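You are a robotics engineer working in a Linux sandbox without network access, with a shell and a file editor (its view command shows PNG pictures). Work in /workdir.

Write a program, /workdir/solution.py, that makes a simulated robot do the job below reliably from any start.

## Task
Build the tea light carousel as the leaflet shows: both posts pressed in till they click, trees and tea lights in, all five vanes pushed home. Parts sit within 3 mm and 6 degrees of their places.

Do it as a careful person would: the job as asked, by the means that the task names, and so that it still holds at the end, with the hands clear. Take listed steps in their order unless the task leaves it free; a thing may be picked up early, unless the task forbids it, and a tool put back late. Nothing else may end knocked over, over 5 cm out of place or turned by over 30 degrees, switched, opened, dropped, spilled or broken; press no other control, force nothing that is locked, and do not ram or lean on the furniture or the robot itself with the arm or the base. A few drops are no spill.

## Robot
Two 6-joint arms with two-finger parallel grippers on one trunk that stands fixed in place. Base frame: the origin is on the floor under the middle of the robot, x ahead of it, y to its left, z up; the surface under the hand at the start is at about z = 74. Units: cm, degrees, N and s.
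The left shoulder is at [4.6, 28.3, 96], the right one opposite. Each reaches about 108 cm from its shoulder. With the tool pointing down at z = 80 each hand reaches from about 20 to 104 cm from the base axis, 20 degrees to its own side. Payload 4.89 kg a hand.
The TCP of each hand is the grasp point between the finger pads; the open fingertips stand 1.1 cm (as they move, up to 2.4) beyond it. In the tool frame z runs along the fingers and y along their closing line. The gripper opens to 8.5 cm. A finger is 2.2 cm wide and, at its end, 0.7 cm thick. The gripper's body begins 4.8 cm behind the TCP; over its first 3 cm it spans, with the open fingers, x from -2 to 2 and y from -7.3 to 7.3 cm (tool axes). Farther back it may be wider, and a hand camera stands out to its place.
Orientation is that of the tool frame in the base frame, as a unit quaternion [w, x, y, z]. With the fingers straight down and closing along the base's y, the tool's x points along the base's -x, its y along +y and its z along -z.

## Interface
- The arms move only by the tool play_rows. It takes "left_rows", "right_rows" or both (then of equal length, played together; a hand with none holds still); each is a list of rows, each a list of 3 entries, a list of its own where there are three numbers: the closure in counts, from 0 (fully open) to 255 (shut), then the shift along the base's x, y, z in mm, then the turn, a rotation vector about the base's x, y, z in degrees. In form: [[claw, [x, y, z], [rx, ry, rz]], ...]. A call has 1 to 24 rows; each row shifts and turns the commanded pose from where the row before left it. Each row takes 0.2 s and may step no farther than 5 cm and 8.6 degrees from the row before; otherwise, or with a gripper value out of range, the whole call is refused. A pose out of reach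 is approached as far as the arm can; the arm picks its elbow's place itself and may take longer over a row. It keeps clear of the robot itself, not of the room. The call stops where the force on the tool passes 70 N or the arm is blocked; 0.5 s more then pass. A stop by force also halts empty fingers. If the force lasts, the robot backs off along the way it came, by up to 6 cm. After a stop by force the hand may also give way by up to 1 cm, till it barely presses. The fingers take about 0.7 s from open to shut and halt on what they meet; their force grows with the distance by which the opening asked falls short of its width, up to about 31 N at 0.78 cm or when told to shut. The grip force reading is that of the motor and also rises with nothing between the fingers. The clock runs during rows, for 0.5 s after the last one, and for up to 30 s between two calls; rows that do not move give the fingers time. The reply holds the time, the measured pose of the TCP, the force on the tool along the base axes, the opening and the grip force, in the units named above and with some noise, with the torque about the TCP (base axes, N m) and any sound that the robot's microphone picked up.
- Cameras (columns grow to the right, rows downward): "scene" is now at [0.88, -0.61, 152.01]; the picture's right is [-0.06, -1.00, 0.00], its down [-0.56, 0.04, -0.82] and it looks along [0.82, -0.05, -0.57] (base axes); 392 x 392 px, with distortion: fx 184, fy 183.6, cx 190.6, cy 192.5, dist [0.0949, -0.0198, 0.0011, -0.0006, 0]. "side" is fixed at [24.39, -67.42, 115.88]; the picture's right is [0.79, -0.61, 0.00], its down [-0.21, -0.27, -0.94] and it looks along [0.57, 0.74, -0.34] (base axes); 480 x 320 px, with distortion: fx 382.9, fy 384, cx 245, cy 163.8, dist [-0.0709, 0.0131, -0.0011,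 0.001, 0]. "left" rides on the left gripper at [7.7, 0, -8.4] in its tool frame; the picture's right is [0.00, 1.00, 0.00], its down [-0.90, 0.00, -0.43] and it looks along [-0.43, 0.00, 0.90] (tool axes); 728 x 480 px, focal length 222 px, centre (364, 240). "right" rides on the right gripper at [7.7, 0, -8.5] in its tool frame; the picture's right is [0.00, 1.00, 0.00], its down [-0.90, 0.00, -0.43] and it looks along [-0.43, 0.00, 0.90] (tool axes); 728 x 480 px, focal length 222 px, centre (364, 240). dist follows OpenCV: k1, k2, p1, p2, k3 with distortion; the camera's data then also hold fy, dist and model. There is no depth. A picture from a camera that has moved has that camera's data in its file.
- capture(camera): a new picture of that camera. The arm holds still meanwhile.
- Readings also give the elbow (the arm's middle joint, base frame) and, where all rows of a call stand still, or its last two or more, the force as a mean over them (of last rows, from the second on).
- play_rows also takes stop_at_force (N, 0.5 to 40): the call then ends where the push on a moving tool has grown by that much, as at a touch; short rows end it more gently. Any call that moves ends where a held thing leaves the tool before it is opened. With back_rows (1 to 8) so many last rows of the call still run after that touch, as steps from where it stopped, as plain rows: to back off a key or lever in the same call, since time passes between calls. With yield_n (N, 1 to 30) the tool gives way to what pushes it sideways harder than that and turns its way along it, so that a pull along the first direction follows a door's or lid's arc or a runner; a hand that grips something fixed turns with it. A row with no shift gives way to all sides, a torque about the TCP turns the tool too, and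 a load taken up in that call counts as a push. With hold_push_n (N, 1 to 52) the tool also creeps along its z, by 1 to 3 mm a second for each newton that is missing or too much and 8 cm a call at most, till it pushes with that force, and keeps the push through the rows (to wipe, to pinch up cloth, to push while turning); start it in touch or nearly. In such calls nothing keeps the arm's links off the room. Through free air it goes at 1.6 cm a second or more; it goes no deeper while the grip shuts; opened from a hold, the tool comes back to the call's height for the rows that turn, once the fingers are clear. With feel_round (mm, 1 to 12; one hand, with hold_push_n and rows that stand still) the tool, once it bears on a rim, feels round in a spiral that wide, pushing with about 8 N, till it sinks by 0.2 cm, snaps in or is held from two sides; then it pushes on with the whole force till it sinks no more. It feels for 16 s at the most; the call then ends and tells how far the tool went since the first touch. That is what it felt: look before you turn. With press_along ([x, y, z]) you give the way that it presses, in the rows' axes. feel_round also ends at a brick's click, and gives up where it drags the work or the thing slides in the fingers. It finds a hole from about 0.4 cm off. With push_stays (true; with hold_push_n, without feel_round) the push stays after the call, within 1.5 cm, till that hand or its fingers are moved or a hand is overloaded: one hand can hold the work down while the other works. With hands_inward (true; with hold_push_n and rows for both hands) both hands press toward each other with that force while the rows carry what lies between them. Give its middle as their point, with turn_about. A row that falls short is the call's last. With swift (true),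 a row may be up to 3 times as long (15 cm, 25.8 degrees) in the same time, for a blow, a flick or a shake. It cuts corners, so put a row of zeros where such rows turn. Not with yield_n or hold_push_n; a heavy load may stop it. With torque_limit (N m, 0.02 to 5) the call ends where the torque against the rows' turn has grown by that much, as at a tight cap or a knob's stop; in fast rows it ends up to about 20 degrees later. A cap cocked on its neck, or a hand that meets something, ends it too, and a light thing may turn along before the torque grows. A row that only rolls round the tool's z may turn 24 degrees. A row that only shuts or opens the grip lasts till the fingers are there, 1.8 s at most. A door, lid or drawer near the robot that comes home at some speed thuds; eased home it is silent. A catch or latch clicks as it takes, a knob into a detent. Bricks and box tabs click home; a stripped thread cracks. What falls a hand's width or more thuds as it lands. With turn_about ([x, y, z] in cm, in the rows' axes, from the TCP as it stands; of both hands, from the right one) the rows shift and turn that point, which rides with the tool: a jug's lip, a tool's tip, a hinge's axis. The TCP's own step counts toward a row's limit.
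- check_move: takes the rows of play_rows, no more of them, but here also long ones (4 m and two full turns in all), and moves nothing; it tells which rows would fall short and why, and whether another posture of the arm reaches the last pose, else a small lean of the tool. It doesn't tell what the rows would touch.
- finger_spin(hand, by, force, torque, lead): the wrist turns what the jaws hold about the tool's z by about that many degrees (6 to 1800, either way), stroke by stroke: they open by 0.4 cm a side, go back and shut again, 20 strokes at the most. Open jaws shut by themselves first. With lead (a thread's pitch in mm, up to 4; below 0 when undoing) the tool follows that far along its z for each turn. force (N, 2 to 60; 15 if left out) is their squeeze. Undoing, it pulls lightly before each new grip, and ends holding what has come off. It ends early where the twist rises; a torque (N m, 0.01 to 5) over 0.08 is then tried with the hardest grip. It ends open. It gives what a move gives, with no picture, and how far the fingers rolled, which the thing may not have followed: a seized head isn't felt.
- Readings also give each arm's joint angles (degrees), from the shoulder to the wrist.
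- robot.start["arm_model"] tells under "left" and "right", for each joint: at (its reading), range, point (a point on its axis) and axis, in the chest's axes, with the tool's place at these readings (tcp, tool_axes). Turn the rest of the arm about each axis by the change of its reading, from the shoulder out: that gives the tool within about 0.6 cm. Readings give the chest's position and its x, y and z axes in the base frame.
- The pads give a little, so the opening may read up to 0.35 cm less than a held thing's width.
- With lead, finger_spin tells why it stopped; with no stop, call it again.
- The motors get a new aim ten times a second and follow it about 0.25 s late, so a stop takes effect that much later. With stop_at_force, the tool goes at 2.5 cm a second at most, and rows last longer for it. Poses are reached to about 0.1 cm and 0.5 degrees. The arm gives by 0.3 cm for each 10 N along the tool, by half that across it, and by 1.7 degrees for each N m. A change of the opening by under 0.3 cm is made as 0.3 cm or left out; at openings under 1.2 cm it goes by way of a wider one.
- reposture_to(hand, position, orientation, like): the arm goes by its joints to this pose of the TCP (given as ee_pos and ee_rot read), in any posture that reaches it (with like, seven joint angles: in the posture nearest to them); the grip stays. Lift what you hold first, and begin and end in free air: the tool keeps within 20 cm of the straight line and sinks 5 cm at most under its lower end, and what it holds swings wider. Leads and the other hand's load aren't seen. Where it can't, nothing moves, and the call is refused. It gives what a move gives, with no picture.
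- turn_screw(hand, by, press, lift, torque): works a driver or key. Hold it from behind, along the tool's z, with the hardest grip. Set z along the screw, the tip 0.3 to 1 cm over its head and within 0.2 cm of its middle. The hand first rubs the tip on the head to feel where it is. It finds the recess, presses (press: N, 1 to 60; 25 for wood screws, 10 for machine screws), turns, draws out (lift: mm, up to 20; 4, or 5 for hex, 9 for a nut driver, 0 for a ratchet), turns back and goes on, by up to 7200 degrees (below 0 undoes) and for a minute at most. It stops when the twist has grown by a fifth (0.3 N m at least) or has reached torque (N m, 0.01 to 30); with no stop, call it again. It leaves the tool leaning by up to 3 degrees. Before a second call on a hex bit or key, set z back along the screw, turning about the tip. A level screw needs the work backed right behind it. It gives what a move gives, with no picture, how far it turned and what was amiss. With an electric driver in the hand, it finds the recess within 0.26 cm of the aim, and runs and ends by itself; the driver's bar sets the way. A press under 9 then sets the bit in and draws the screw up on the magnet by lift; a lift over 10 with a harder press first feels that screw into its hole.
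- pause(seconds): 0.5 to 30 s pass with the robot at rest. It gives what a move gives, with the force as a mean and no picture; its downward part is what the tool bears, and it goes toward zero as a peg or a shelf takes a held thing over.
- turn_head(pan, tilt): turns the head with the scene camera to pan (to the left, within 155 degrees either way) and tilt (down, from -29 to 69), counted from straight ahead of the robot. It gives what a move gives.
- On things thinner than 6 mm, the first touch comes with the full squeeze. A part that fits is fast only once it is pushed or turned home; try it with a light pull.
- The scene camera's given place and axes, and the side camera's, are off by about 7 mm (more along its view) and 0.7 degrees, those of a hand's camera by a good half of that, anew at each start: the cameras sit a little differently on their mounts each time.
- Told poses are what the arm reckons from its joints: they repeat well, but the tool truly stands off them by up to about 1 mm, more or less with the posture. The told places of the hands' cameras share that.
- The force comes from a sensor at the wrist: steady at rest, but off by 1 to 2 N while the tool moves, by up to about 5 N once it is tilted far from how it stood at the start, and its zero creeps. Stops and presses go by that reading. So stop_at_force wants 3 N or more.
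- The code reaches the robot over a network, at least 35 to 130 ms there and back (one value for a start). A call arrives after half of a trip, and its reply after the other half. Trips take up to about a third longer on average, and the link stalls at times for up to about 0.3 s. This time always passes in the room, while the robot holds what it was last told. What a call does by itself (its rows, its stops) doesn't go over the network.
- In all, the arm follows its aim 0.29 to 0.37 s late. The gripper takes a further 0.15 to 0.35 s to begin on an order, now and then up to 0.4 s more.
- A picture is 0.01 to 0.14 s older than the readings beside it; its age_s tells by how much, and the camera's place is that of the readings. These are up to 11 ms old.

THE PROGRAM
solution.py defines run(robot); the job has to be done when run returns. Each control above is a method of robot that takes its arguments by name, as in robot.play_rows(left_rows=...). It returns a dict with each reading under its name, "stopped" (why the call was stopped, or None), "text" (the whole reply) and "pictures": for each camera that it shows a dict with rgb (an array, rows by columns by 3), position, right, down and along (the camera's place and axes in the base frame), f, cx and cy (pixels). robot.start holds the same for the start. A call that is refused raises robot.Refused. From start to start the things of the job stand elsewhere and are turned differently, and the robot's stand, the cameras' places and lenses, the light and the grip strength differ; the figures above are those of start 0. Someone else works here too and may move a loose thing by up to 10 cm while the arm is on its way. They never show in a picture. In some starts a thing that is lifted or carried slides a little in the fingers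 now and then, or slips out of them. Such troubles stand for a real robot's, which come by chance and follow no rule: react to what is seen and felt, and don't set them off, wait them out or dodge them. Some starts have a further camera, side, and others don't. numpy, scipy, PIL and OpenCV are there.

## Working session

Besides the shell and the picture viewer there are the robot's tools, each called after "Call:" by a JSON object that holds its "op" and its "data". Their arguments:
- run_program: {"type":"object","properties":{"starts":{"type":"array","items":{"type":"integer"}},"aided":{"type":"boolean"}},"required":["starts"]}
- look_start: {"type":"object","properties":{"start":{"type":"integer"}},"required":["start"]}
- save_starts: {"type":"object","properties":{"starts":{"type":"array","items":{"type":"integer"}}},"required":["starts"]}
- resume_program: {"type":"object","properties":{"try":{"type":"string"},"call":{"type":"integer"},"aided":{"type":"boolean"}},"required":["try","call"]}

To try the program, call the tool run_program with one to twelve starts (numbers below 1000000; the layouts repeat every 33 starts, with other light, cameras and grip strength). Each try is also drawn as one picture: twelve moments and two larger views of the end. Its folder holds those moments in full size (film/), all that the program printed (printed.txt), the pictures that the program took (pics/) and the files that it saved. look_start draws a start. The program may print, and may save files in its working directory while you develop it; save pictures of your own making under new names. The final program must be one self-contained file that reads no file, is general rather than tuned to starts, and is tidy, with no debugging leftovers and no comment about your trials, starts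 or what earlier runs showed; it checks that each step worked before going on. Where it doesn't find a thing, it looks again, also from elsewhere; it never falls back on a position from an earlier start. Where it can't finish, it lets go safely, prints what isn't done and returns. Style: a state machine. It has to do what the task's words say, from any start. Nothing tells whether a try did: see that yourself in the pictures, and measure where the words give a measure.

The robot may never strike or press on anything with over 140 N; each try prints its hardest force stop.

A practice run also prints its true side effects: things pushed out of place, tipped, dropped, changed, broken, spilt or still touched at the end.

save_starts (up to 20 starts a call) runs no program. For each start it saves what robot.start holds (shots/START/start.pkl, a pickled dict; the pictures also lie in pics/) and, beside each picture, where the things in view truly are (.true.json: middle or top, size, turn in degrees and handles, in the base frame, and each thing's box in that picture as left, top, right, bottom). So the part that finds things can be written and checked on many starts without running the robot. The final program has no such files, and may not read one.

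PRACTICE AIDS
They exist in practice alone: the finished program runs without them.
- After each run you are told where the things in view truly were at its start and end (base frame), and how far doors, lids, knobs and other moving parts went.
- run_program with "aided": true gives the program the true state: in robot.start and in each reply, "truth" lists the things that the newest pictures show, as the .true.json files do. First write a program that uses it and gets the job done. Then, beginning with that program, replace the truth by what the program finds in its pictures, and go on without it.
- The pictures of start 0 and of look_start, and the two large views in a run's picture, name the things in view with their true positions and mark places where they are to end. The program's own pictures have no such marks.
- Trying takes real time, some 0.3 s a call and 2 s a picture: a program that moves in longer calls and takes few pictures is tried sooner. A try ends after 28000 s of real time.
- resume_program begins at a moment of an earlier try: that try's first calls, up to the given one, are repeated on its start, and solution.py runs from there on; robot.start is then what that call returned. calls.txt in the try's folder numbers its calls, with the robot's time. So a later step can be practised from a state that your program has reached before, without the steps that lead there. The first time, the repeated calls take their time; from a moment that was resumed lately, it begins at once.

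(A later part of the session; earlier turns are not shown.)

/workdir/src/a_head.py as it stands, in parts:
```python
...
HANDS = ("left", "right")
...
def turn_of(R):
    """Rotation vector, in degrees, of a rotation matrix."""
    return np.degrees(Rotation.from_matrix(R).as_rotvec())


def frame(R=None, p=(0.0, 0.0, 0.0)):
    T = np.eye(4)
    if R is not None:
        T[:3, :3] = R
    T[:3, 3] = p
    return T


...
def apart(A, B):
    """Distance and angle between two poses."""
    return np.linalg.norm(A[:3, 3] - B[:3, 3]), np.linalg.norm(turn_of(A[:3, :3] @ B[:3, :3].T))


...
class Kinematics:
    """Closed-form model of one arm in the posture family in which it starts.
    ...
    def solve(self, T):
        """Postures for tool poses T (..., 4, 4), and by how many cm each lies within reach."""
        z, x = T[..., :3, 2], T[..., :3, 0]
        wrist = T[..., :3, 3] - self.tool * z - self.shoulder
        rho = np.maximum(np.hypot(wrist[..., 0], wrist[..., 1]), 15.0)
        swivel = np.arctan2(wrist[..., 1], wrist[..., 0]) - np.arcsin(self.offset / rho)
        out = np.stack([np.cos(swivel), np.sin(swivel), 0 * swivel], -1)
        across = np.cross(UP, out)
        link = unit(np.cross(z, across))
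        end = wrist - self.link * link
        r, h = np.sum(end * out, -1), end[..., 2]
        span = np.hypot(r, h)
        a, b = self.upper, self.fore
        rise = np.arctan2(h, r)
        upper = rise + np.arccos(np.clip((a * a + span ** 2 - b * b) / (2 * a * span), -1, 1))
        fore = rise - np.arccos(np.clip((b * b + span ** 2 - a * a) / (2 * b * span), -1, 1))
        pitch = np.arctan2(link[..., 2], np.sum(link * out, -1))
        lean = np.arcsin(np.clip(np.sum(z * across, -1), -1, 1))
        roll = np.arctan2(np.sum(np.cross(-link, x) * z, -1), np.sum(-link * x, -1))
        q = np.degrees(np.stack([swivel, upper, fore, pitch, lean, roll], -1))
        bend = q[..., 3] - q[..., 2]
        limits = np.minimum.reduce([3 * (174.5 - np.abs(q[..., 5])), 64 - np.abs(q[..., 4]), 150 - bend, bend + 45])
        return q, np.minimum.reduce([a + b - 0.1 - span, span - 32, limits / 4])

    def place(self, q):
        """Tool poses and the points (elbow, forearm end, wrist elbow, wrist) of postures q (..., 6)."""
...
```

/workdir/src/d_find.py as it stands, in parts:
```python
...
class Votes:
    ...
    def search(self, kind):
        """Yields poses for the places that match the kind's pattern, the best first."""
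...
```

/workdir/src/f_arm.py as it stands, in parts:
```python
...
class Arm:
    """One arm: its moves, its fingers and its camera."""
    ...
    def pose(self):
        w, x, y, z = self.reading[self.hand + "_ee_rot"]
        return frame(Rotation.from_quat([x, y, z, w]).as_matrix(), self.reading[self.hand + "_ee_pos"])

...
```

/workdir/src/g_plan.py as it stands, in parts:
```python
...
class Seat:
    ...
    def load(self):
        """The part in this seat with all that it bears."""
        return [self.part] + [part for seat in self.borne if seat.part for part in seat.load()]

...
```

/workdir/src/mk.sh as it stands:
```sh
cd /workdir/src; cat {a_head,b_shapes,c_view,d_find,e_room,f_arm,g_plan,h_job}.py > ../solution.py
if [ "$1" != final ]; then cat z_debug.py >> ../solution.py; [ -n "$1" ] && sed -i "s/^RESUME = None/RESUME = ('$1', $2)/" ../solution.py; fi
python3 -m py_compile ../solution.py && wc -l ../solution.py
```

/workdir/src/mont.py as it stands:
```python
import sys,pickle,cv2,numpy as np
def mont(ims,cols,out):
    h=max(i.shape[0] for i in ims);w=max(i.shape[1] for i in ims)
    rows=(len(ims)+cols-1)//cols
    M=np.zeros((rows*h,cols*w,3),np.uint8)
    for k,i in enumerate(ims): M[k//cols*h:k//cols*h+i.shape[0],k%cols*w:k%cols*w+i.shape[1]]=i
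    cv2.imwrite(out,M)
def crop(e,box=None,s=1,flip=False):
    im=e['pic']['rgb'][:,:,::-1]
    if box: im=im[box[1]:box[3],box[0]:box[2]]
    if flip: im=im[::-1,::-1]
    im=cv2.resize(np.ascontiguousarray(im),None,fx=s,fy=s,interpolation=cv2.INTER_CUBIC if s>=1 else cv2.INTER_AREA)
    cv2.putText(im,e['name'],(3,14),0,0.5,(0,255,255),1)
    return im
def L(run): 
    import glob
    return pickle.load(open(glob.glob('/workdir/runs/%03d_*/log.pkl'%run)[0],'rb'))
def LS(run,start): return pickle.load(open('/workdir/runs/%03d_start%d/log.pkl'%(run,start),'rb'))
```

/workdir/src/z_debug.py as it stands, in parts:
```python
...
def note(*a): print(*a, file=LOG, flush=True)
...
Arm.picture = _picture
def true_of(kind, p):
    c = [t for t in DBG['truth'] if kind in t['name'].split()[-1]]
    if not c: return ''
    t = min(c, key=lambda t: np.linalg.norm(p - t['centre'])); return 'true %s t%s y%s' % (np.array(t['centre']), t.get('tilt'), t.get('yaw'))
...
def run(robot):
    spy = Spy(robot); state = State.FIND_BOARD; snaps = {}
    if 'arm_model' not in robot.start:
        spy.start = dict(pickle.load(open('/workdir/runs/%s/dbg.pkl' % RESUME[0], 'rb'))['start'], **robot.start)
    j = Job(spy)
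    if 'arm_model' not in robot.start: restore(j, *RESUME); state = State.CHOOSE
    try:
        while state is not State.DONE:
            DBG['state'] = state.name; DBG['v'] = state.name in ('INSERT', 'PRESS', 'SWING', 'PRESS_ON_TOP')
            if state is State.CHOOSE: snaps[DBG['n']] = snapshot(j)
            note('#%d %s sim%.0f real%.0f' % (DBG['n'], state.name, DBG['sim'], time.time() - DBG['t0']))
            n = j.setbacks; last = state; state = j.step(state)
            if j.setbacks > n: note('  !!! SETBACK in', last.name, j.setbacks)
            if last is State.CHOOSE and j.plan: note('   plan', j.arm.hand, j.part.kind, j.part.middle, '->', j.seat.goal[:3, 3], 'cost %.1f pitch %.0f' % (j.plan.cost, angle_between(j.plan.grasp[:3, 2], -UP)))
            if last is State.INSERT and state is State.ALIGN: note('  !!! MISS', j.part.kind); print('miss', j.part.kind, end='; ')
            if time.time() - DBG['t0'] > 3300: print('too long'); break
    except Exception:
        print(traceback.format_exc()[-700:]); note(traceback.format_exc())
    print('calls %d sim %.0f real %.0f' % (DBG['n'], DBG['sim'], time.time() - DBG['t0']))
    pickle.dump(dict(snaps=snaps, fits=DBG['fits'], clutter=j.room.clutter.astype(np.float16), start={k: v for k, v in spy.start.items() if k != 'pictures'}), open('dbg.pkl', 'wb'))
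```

```bash
cd /workdir/src && python3 - <<'E'
s=open('z_debug.py').read()
s=s.replace("def true_of(","""_play = Arm.play
def _p(s, poses, still=0, touch=None):
    poses = list(poses); q0 = s.kinematics.solve(s.aim)[0]; r = _play(s, poses, still, touch)
    if poses and r and not touch and DBG['state'] not in ('PRESS',):
        d, a = apart(poses[-1], s.pose)
        if d > 0.3 or a > 1.5:
            q, m = s.kinematics.solve(np.array(poses)); note('    #%d OFF %.2f %.1f' % (DBG['n'], d, a), len(poses), 'from', q0.round(), 'want', poses[-1][:3, 3], q[-1].round(), 'm%.1f' % m.min(), 'got', s.pose[:3, 3], s.kinematics.solve(s.pose)[0].round(), s.reading[s.hand + '_joint angles'], [l for l in s.reading['text'].split('\\n') if 'allow' in l or 'short' in l])
    return r
Arm.play = _p
def true_of(""",1)
s=s.replace("if time.time() - DBG['t0'] > 3300:","if j.setbacks > STOP or time.time() - DBG['t0'] > 3300:").replace("RESUME = None","RESUME = None\nSTOP = 0")
open('z_debug.py','w').write(s)
E
bash mk.sh
```

```text
2058 ../solution.py
```

Call:
{"op": "resume_program", "data": {"try": "026_start33", "call": 0, "aided": true}}

```text
refused: call: 1 to 368 in that try
```

Call:
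{"op": "run_program", "data": {"starts": [33], "aided": true}}

```text
start 33: the program ran to its end; ended at 86 s after 47 calls; force stops 0; side effects: none; picture: runs/027_start33/film.png
truly, at the start (base frame, cm): carousel turntable middle [73.7, 25.9, 76.5], turned 100.0 degrees; wooden tree middle [78.0, 34.0, 77.5], turned 178.0 degrees; beeswax tea light middle [68.4, -19.0, 75.7], turned -90.0 degrees; wooden tree middle [82.0, 16.9, 77.5], turned 5.0 degrees; beeswax tea light middle [75.2, -38.1, 75.4], turned 61.0 degrees; carousel bridge middle [64.9, -6.7, 75.4], turned -107.0 degrees; carousel spindle middle [90.4, 26.0, 82.4], turned -90.0 degrees; carousel hub middle [79.6, -14.5, 75.9], turned -176.0 degrees; carousel vane middle [89.7, -17.5, 75.7], turned 0.0 degrees; carousel vane middle [89.7, -24.5, 75.7], turned 0.0 degrees; carousel vane middle [89.7, -31.5, 75.7], turned 0.0 degrees; carousel vane middle [78.7, -24.5, 75.7], turned 0.0 degrees; carousel vane middle [78.7, -31.5, 75.7], turned 0.0 degrees; carousel post middle [90.4, 33.0, 81.7], turned -90.0 degrees; carousel post middle [90.4, 19.0, 81.7], turned -90.0 degrees; carousel project board middle [80.4, 0.0, 75.1], turned -90.0 degrees
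truly, at the end (base frame, cm): carousel turntable middle [73.7, 25.9, 76.5], turned 100.0 degrees; wooden tree middle [78.0, 34.0, 77.5], turned 178.0 degrees; beeswax tea light middle [68.4, -19.0, 75.7], turned -90.0 degrees; wooden tree middle [82.0, 16.9, 77.5], turned 5.0 degrees; beeswax tea light middle [75.2, -38.1, 75.4], turned 61.0 degrees; carousel bridge middle [64.9, -6.7, 75.4], turned -107.0 degrees; carousel spindle middle [90.4, 26.0, 82.4], turned -90.0 degrees; carousel hub middle [79.6, -14.5, 75.9], turned -176.0 degrees; carousel vane middle [89.7, -17.5, 75.7], turned 0.0 degrees; carousel vane middle [89.7, -24.5, 75.7], turned 0.0 degrees; carousel vane middle [89.7, -31.5, 75.7], turned 0.0 degrees; carousel vane middle [78.7, -24.5, 75.7], turned 0.0 degrees; carousel vane middle [78.7, -31.5, 75.7], turned 0.0 degrees; carousel post middle [90.4, 33.0, 81.7], turned -90.0 degrees; carousel post middle [90.4, 19.0, 81.7], turned -90.0 degrees; carousel base middle [83.9, 0.0, 76.4], turned -90.0 degrees
CALIBRATE: the arm did not get where it was sent
too long
calls 47 sim 86 real 79
```

```bash
cd /workdir/runs/027_start33; grep -v "^   f" log.txt | cut -c1-350
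```

```text
#0 FIND_BOARD sim0 real0
#7 SURVEY sim11 real10
#32 IDENTIFY sim44 real40
#32 CALIBRATE sim44 real46
    #45 OFF 0.32 4.5 21 from [ -7.  38. -33.  17. -42.  65.] want [79.84 -4.48 85.85] [-37.  23. -25.  11.  59. -77.] m1.2 got [79.89 -4.17 85.92] [-36.  24. -25.  11.  56. -73.] [36.4, 65.9, 0.0, 48.6, 125.7, 146.4, 73.3] ["left hand out of reach, approached as far as the arm can: row 20 (row 20: the arm would meet the robot's body; short by 0.2 c
    #46 OFF 0.34 4.6 2 from [-36.  24. -25.  11.  56. -73.] want [79.84 -4.48 85.85] [-37.  23. -25.  11.  59. -77.] m1.2 got [79.89 -4.15 85.92] [-36.  24. -25.  11.  56. -73.] [36.4, 65.8, 0.0, 48.7, 125.7, 146.4, 73.2] ["left joints allow a turn about the tool's z of: [0.0, -100.0]"]
    #47 OFF 0.34 4.5 2 from [-36.  24. -25.  11.  56. -73.] want [79.84 -4.48 85.85] [-37.  23. -25.  11.  59. -77.] m1.2 got [79.89 -4.15 85.92] [-36.  24. -24.  11.  56. -73.] [36.4, 65.8, 0.0, 48.7, 125.7, 146.4, 73.2] ["left joints allow a turn about the tool's z of: [0.0, -100.0]"]
  !!! SETBACK in CALIBRATE 1
```

```bash
cd /workdir/runs/027_start33; grep "OFF" log.txt | head -1 | cut -c180-; cat /workdir/src/t_ik.py | head -40; python3 -c "
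import pickle
s=pickle.load(open('/workdir/shots/0/start.pkl','rb')); 
for h in ('left','right'): print(s['arm_model'][h]['range'], s['arm_model'][h]['at'])"
```

```text
[36.4, 65.9, 0.0, 48.6, 125.7, 146.4, 73.3] ["left hand out of reach, approached as far as the arm can: row 20 (row 20: the arm would meet the robot's body; short by 0.2 cm and 3.0 degrees)", "left joints allow a turn about the tool's z of: [0.0, -100.0]"]
import sys,pickle,numpy as np
sys.path.insert(0,'src')
from mont import L
from x_lib import *
st=pickle.load(open('shots/0/start.pkl','rb'))
class Kin:
    def __init__(s,start,h):
        m=start['arm_model'][h]; keep=[0,1,3,4,5,6]
        C=np.array(start['chest axes']).T; c=np.array(start['chest position'])
        P=np.array(m['point'])[keep]@C.T+c; A=np.array(m['axis'])[keep]@C.T
        s.A=A/np.linalg.norm(A,axis=1)[:,None]; s.P=P; s.q0=np.array(m['at'])[keep]; s.range=np.array(m['range'])[keep]
        s.tcp=C@np.array(m['tcp'])+c; s.R=Rot.from_matrix(C@np.array(m['tool_axes']).T).as_matrix()
    def fk(s,q):
        R=np.eye(3);t=np.zeros(3);pts=[]
        for a,p,d in zip(s.A,s.P,np.radians(q-s.q0)):
            pts.append(R@p+t)
            r=Rot.from_rotvec(a*d).as_matrix(); t=t+R@(p-r@p); R=R@r
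        return R@s.tcp+t,R@s.R,np.array(pts)
for e in L(5):
    h=e['hand'];k=Kin(st,h); r=e['read']; q=np.array(r[h+'_joint angles'])[[0,1,3,4,5,6]]
    p,R,pts=k.fk(q); Rq=quat(r[h+'_ee_rot'])
    pc=e['pic']; Rc=np.array([pc['right'],pc['down'],pc['along']]).T
    print(e['name'],q,np.round(p-r[h+'_ee_pos'],2),np.round(np.degrees((Rot.from_matrix(R)*Rq.inv()).as_rotvec()),2),np.round(Rq.inv().apply(pc['position']-r[h+'_ee_pos']),3),np.round(Rq.inv().apply(pc['along']),4),pc['age_s'])
print(pc['position'],pc['right'],r['left_ee_rot'])
for s in range(0,32,3):
    st=pickle.load(open(f'shots/{s}/start.pkl','rb')); o=[]
    for h in('left','right'):
        pc=st['pictures'][h];Rq=quat(st[h+'_ee_rot']); k=Kin(st,h)
        o+=[pc['f'],pc['cx'],pc['cy'],np.round(Rq.inv().apply(pc['position']-st[h+'_ee_pos']),2),np.round(Rq.inv().apply(pc['along']),3),st[h+'_ee_pos']]
    print(s,*o,list(st['pictures']))
[[-170.0, 170.0], [-95.0, 112.0], [0.0, 0.0], [2.0, 164.0], [-66.0, 273.0], [-170.0, 170.0], [-175.0, 175.0]] [5.98, 5.64, 0.0, 99.2, 105.07, 90.28, 5.75]
[[-170.0, 170.0], [-95.0, 112.0], [0.0, 0.0], [2.0, 164.0], [-66.0, 273.0], [-170.0, 170.0], [-175.0, 175.0]] [0.72, 12.3, 0.0, 89.18, 101.42, 89.97, 0.73]
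```

```bash
cd /workdir/src && cat > e9.py <<'E'

import re, pickle
def run(robot):
    h='left'; k=Kinematics(robot.start,h)
    w,x,y,z=robot.start[h+'_ee_rot']; T0=frame(Rotation.from_quat([x,y,z,w]).as_matrix(),robot.start[h+'_ee_pos'])
    q0=k.solve(T0)[0]; out=[]
    def test(qs):
        Ts=[T0]+list(k.place(np.array(qs,float))[0])
        rows=[[0,(10*(B-A)[:3,3]).tolist(),turn_of(B[:3,:3]@A[:3,:3].T).tolist()] for A,B in zip(Ts,Ts[1:])]
        try: t=robot.check_move(left_rows=rows)['text']
        except robot.Refused as e: t='REF '+str(e)
        out.append((qs,t)); return t
    for fore,bend in ((-25,0),(-25,35),(-25,70),(-25,105)):
        for roll in range(-165,166,30):
            for sg in (1,-1):
                a=np.array([10,35,fore,fore+bend,0,roll]); qs=[q0+(a-q0)*s for s in np.linspace(0,1,7)[1:]]
                qs+=[a+[0,0,0,0,sg*l,0] for l in [15,30]+list(range(40,86,3))]
                test(qs)
    for roll in range(-165,166,30):
        for lean in (-45,0,45):
            for sg in (1,-1):
                a=np.array([10,35,-25,10,lean,roll]); qs=[q0+(a-q0)*s for s in np.linspace(0,1,7)[1:]]
                qs+=[a+[0,0,0,b-35,0,0] for b in ([60,80]+list(range(95,171,5)) if sg>0 else [15]+list(range(0,-81,-5)))]
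                test(qs)
    pickle.dump(out,open('chk.pkl','wb')); print(out[0][1][:600])
E
cat a_head.py e9.py > ../solution.py
```

```text
(no output)
```

Call:
{"op": "resume_program", "data": {"try": "027_start33", "call": 1}}

```text
start 33: the program ran to its end; ended at 16 s after 168 calls; force stops 0; side effects: none; picture: runs/028_start33/film.png
truly, at the start (base frame, cm): carousel turntable middle [73.7, 25.9, 76.5], turned 100.0 degrees; wooden tree middle [78.0, 34.0, 77.5], turned 178.0 degrees; beeswax tea light middle [68.4, -19.0, 75.7], turned -90.0 degrees; wooden tree middle [82.0, 16.9, 77.5], turned 5.0 degrees; beeswax tea light middle [75.2, -38.1, 75.4], turned 61.0 degrees; carousel bridge middle [64.9, -6.7, 75.4], turned -107.0 degrees; carousel spindle middle [90.4, 26.0, 82.4], turned -90.0 degrees; carousel hub middle [79.6, -14.5, 75.9], turned -176.0 degrees; carousel vane middle [89.7, -17.5, 75.7], turned 0.0 degrees; carousel vane middle [89.7, -24.5, 75.7], turned 0.0 degrees; carousel vane middle [89.7, -31.5, 75.7], turned 0.0 degrees; carousel vane middle [78.7, -24.5, 75.7], turned 0.0 degrees; carousel vane middle [78.7, -31.5, 75.7], turned 0.0 degrees; carousel post middle [90.4, 33.0, 81.7], turned -90.0 degrees; carousel post middle [90.4, 19.0, 81.7], turned -90.0 degrees; carousel project board middle [80.4, 0.0, 75.1], turned -90.0 degrees
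truly, at the end (base frame, cm): carousel turntable middle [73.7, 25.9, 76.5], turned 100.0 degrees; wooden tree middle [78.0, 34.0, 77.5], turned 178.0 degrees; beeswax tea light middle [68.4, -19.0, 75.7], turned -90.0 degrees; wooden tree middle [82.0, 16.9, 77.5], turned 5.0 degrees; beeswax tea light middle [75.2, -38.1, 75.4], turned 61.0 degrees; carousel bridge middle [64.9, -6.7, 75.4], turned -107.0 degrees; carousel spindle middle [90.4, 26.0, 82.4], turned -90.0 degrees; carousel hub middle [79.6, -14.5, 75.9], turned -176.0 degrees; carousel vane middle [89.7, -17.5, 75.7], turned 0.0 degrees; carousel vane middle [89.7, -24.5, 75.7], turned 0.0 degrees; carousel vane middle [89.7, -31.5, 75.7], turned 0.0 degrees; carousel vane middle [78.7, -24.5, 75.7], turned 0.0 degrees; carousel vane middle [78.7, -31.5, 75.7], turned 0.0 degrees; carousel post middle [90.4, 33.0, 81.7], turned -90.0 degrees; carousel post middle [90.4, 19.0, 81.7], turned -90.0 degrees
left hand would fall short: row 24 (row 24: joint 5 at its end (1 is at the shoulder); short by 1.3 cm and 5.0 degrees; no clear posture reaches the last pose from here; it does with the tool turned by [11.0, 2.0, -10.0] degrees about the base axes)
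```

```bash
cd /workdir/runs/028_start33; python3 -c "
import pickle,re,numpy as np
o=pickle.load(open('chk.pkl','rb'))
def f(qs,t,col):
    m=re.search(r'short: rows? (\d+).*?row \d+: ([^;]*);',t)
    if not m: return 'ok' if 'REF' not in t else t[:40]
    q=qs[int(m[1])-1]; return '%.0f%s%s'%(q[4] if col==4 else q[3]-q[2],'B' if 'body' in m[2] else 'J' if 'joint' in m[2] else '?','*' if int(m[1])<7 else '')
i=0
for b in (0,35,70,105):
    print('bend',b,' '.join('%d:%s/%s'%(r,f(*o[i+2*j],4),f(*o[i+2*j+1],4)) for j,r in enumerate(range(-165,166,30)))); i+=24
for r in range(-165,166,30):
    print(r,[f(*o[i+j],3) for j in range(6)]); i+=6
"
```

```text
bend 0 -165:85J/ok -135:85J/ok -105:73B/ok -75:61B/ok -45:61B/ok -15:85J/ok 15:85J/ok 45:85J/ok 75:70B/ok 105:61B/ok 135:61B/ok 165:85J/ok
bend 35 -165:85J/ok -135:85J/ok -105:70B/ok -75:58B/ok -45:58B/ok -15:85J/ok 15:85J/ok 45:85J/ok 75:70B/ok 105:58B/ok 135:58B/ok 165:85J/ok
bend 70 -165:82J/ok -135:82J/ok -105:70B/ok -75:58B/ok -45:58B/ok -15:82J/ok 15:82J/ok 45:82J/ok 75:70B/ok 105:58B/ok 135:58B/ok 165:82J/ok
bend 105 -165:82J/ok -135:82J/ok -105:70B/ok -75:61B/ok -45:61B/ok -15:82J/ok 15:82J/ok 45:82J/ok 75:70B/ok 105:61B/ok 135:61B/ok 165:82J/ok
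-165 ['ok', 'ok', 'ok', 'ok', 'ok', 'ok']
-135 ['ok', 'ok', 'ok', 'ok', 'ok', 'ok']
-105 ['ok', 'ok', 'ok', 'ok', 'ok', 'ok']
-75 ['ok', 'ok', 'ok', 'ok', 'ok', '-75B']
-45 ['ok', 'ok', 'ok', 'ok', 'ok', '-80B']
-15 ['ok', 'ok', 'ok', 'ok', 'ok', 'ok']
15 ['ok', 'ok', 'ok', 'ok', 'ok', 'ok']
45 ['ok', 'ok', 'ok', 'ok', 'ok', 'ok']
75 ['ok', 'ok', 'ok', 'ok', 'ok', 'ok']
105 ['ok', 'ok', 'ok', 'ok', 'ok', '-75B']
135 ['ok', 'ok', 'ok', 'ok', 'ok', '-80B']
165 ['ok', 'ok', 'ok', 'ok', 'ok', 'ok']
```

```bash
cd /workdir/src; python3 -c "
exec(open('dev.py').read())
s=pickle.load(open('/workdir/shots/0/start.pkl','rb'))
for h in HANDS: print(vars(Kinematics(s,h)))"
```

```text
{'shoulder': array([ 5.9984, 41.9988, 96.    ]), 'upper': np.float64(42.49591837582299), 'fore': np.float64(39.20382929022885), 'link': np.float64(10.003815006306413), 'offset': np.float64(-13.403079174794945), 'tool': np.float64(24.20847792774511)}
{'shoulder': array([  5.9816, -42.0012,  96.    ]), 'upper': np.float64(42.49604835625131), 'fore': np.float64(39.19704355179132), 'link': np.float64(9.992887009838308), 'offset': np.float64(13.402896571613246), 'tool': np.float64(24.208022481973376)}
```

```bash
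cd /workdir/src && cat > sub.py <<'E'
def sub(f,a,b,n=1):
    f='/workdir/src/'+f; s=open(f).read(); assert s.count(a)>=1,(f,a); open(f,'w').write(s.replace(a,b,n))
E
python3 - <<'E'
from sub import sub
sub('a_head.py','''        bend = q[..., 3] - q[..., 2]
        limits = np.minimum.reduce([3 * (174.5 - np.abs(q[..., 5])), 64 - np.abs(q[..., 4]), 150 - bend, bend + 45])
''','''        bend, from_forearm = q[..., 3] - q[..., 2], q[..., 4] * np.sign(self.offset)
        limits = np.minimum.reduce([3 * (174.5 - np.abs(q[..., 5])), 54 + from_forearm, 72 - from_forearm, 155 - bend, bend + 55])
''')
sub('z_debug.py','STOP = 0','STOP = 2')
E
bash mk.sh
```

```text
2058 ../solution.py
```

Call:
{"op": "run_program", "data": {"starts": [33], "aided": true}}

```text
start 33: the program ran to its end; ended at 875 s after 417 calls; force stops 0; side effects: none; picture: runs/029_start33/film.png
truly, at the start (base frame, cm): carousel turntable middle [73.7, 25.9, 76.5], turned 100.0 degrees; wooden tree middle [78.0, 34.0, 77.5], turned 178.0 degrees; beeswax tea light middle [68.4, -19.0, 75.7], turned -90.0 degrees; wooden tree middle [82.0, 16.9, 77.5], turned 5.0 degrees; beeswax tea light middle [75.2, -38.1, 75.4], turned 61.0 degrees; carousel bridge middle [64.9, -6.7, 75.4], turned -107.0 degrees; carousel spindle middle [90.4, 26.0, 82.4], turned -90.0 degrees; carousel hub middle [79.6, -14.5, 75.9], turned -176.0 degrees; carousel vane middle [89.7, -17.5, 75.7], turned 0.0 degrees; carousel vane middle [89.7, -24.5, 75.7], turned 0.0 degrees; carousel vane middle [89.7, -31.5, 75.7], turned 0.0 degrees; carousel vane middle [78.7, -24.5, 75.7], turned 0.0 degrees; carousel vane middle [78.7, -31.5, 75.7], turned 0.0 degrees; carousel post middle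 [90.4, 33.0, 81.7], turned -90.0 degrees; carousel post middle [90.4, 19.0, 81.7], turned -90.0 degrees; carousel project board middle [80.4, 0.0, 75.1], turned -90.0 degrees
truly, at the end (base frame, cm): carousel turntable middle [83.8, 0.0, 78.6], turned 93.0 degrees; wooden tree middle [83.9, -2.9, 80.5], turned 140.0 degrees; beeswax tea light middle [90.7, 0.1, 77.7], turned -78.0 degrees; wooden tree middle [83.7, 2.9, 80.5], turned -6.0 degrees; beeswax tea light middle [76.9, 0.1, 77.7], turned 110.0 degrees; carousel bridge middle [83.9, 0.0, 88.4], turned -90.0 degrees; carousel spindle middle [83.8, 0.0, 86.2], turned -112.0 degrees; carousel hub middle [83.9, 0.0, 93.4], turned -171.0 degrees; carousel vane middle [89.7, -17.5, 75.7], turned 0.0 degrees; carousel vane middle [89.7, -24.5, 75.7], turned 0.0 degrees; carousel vane middle [89.7, -31.5, 75.7], turned 0.0 degrees; carousel vane middle [78.7, -24.5, 75.7], turned 0.0 degrees; carousel vane middle [78.7, -31.5, 75.7], turned 0.0 degrees; carousel post middle [83.8, -7.2, 82.4], turned -116.0 degrees; carousel post middle [83.8, 7.2, 82.4], turned -106.0 degrees; carousel project board middle [80.4, 0.0, 75.1], turned -90.0 degrees
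miss tree; miss hub; CHECK: the hub is not in its place
IDENTIFY: the base was not found
^^^
  File "solution.py", line 55, in apart
    return np.linalg.norm(A[:3, 3] - B[:3, 3]), np.linalg.norm(turn_of(A[:3, :3] @ B[:3, :3].T))
                                                               ~~~~~~~^^^^^^^^^^^^^^^^^^^^^^^^^
  File "solution.py", line 28, in turn_of
    return np.degrees(Rotation.from_matrix(R).as_rotvec())
                      ~~~~~~~~~~~~~~~~~~~~^^^
  File "scipy/spatial/transform/_rotation.pyx", line 1143, in scipy.spatial.transform._rotation.Rotation.from_matrix
ValueError: Non-positive determinant (left-handed or null coordinate frame) in rotation matrix 0: [[ 5.38e+13 -8.97e+13  4.02e+12]
 [-8.97e+13  1.50e+14 -6.71e+12]
 [ 4.02e+12 -6.71e+12  3.01e+11]].

calls 417 sim 875 real 1016
```

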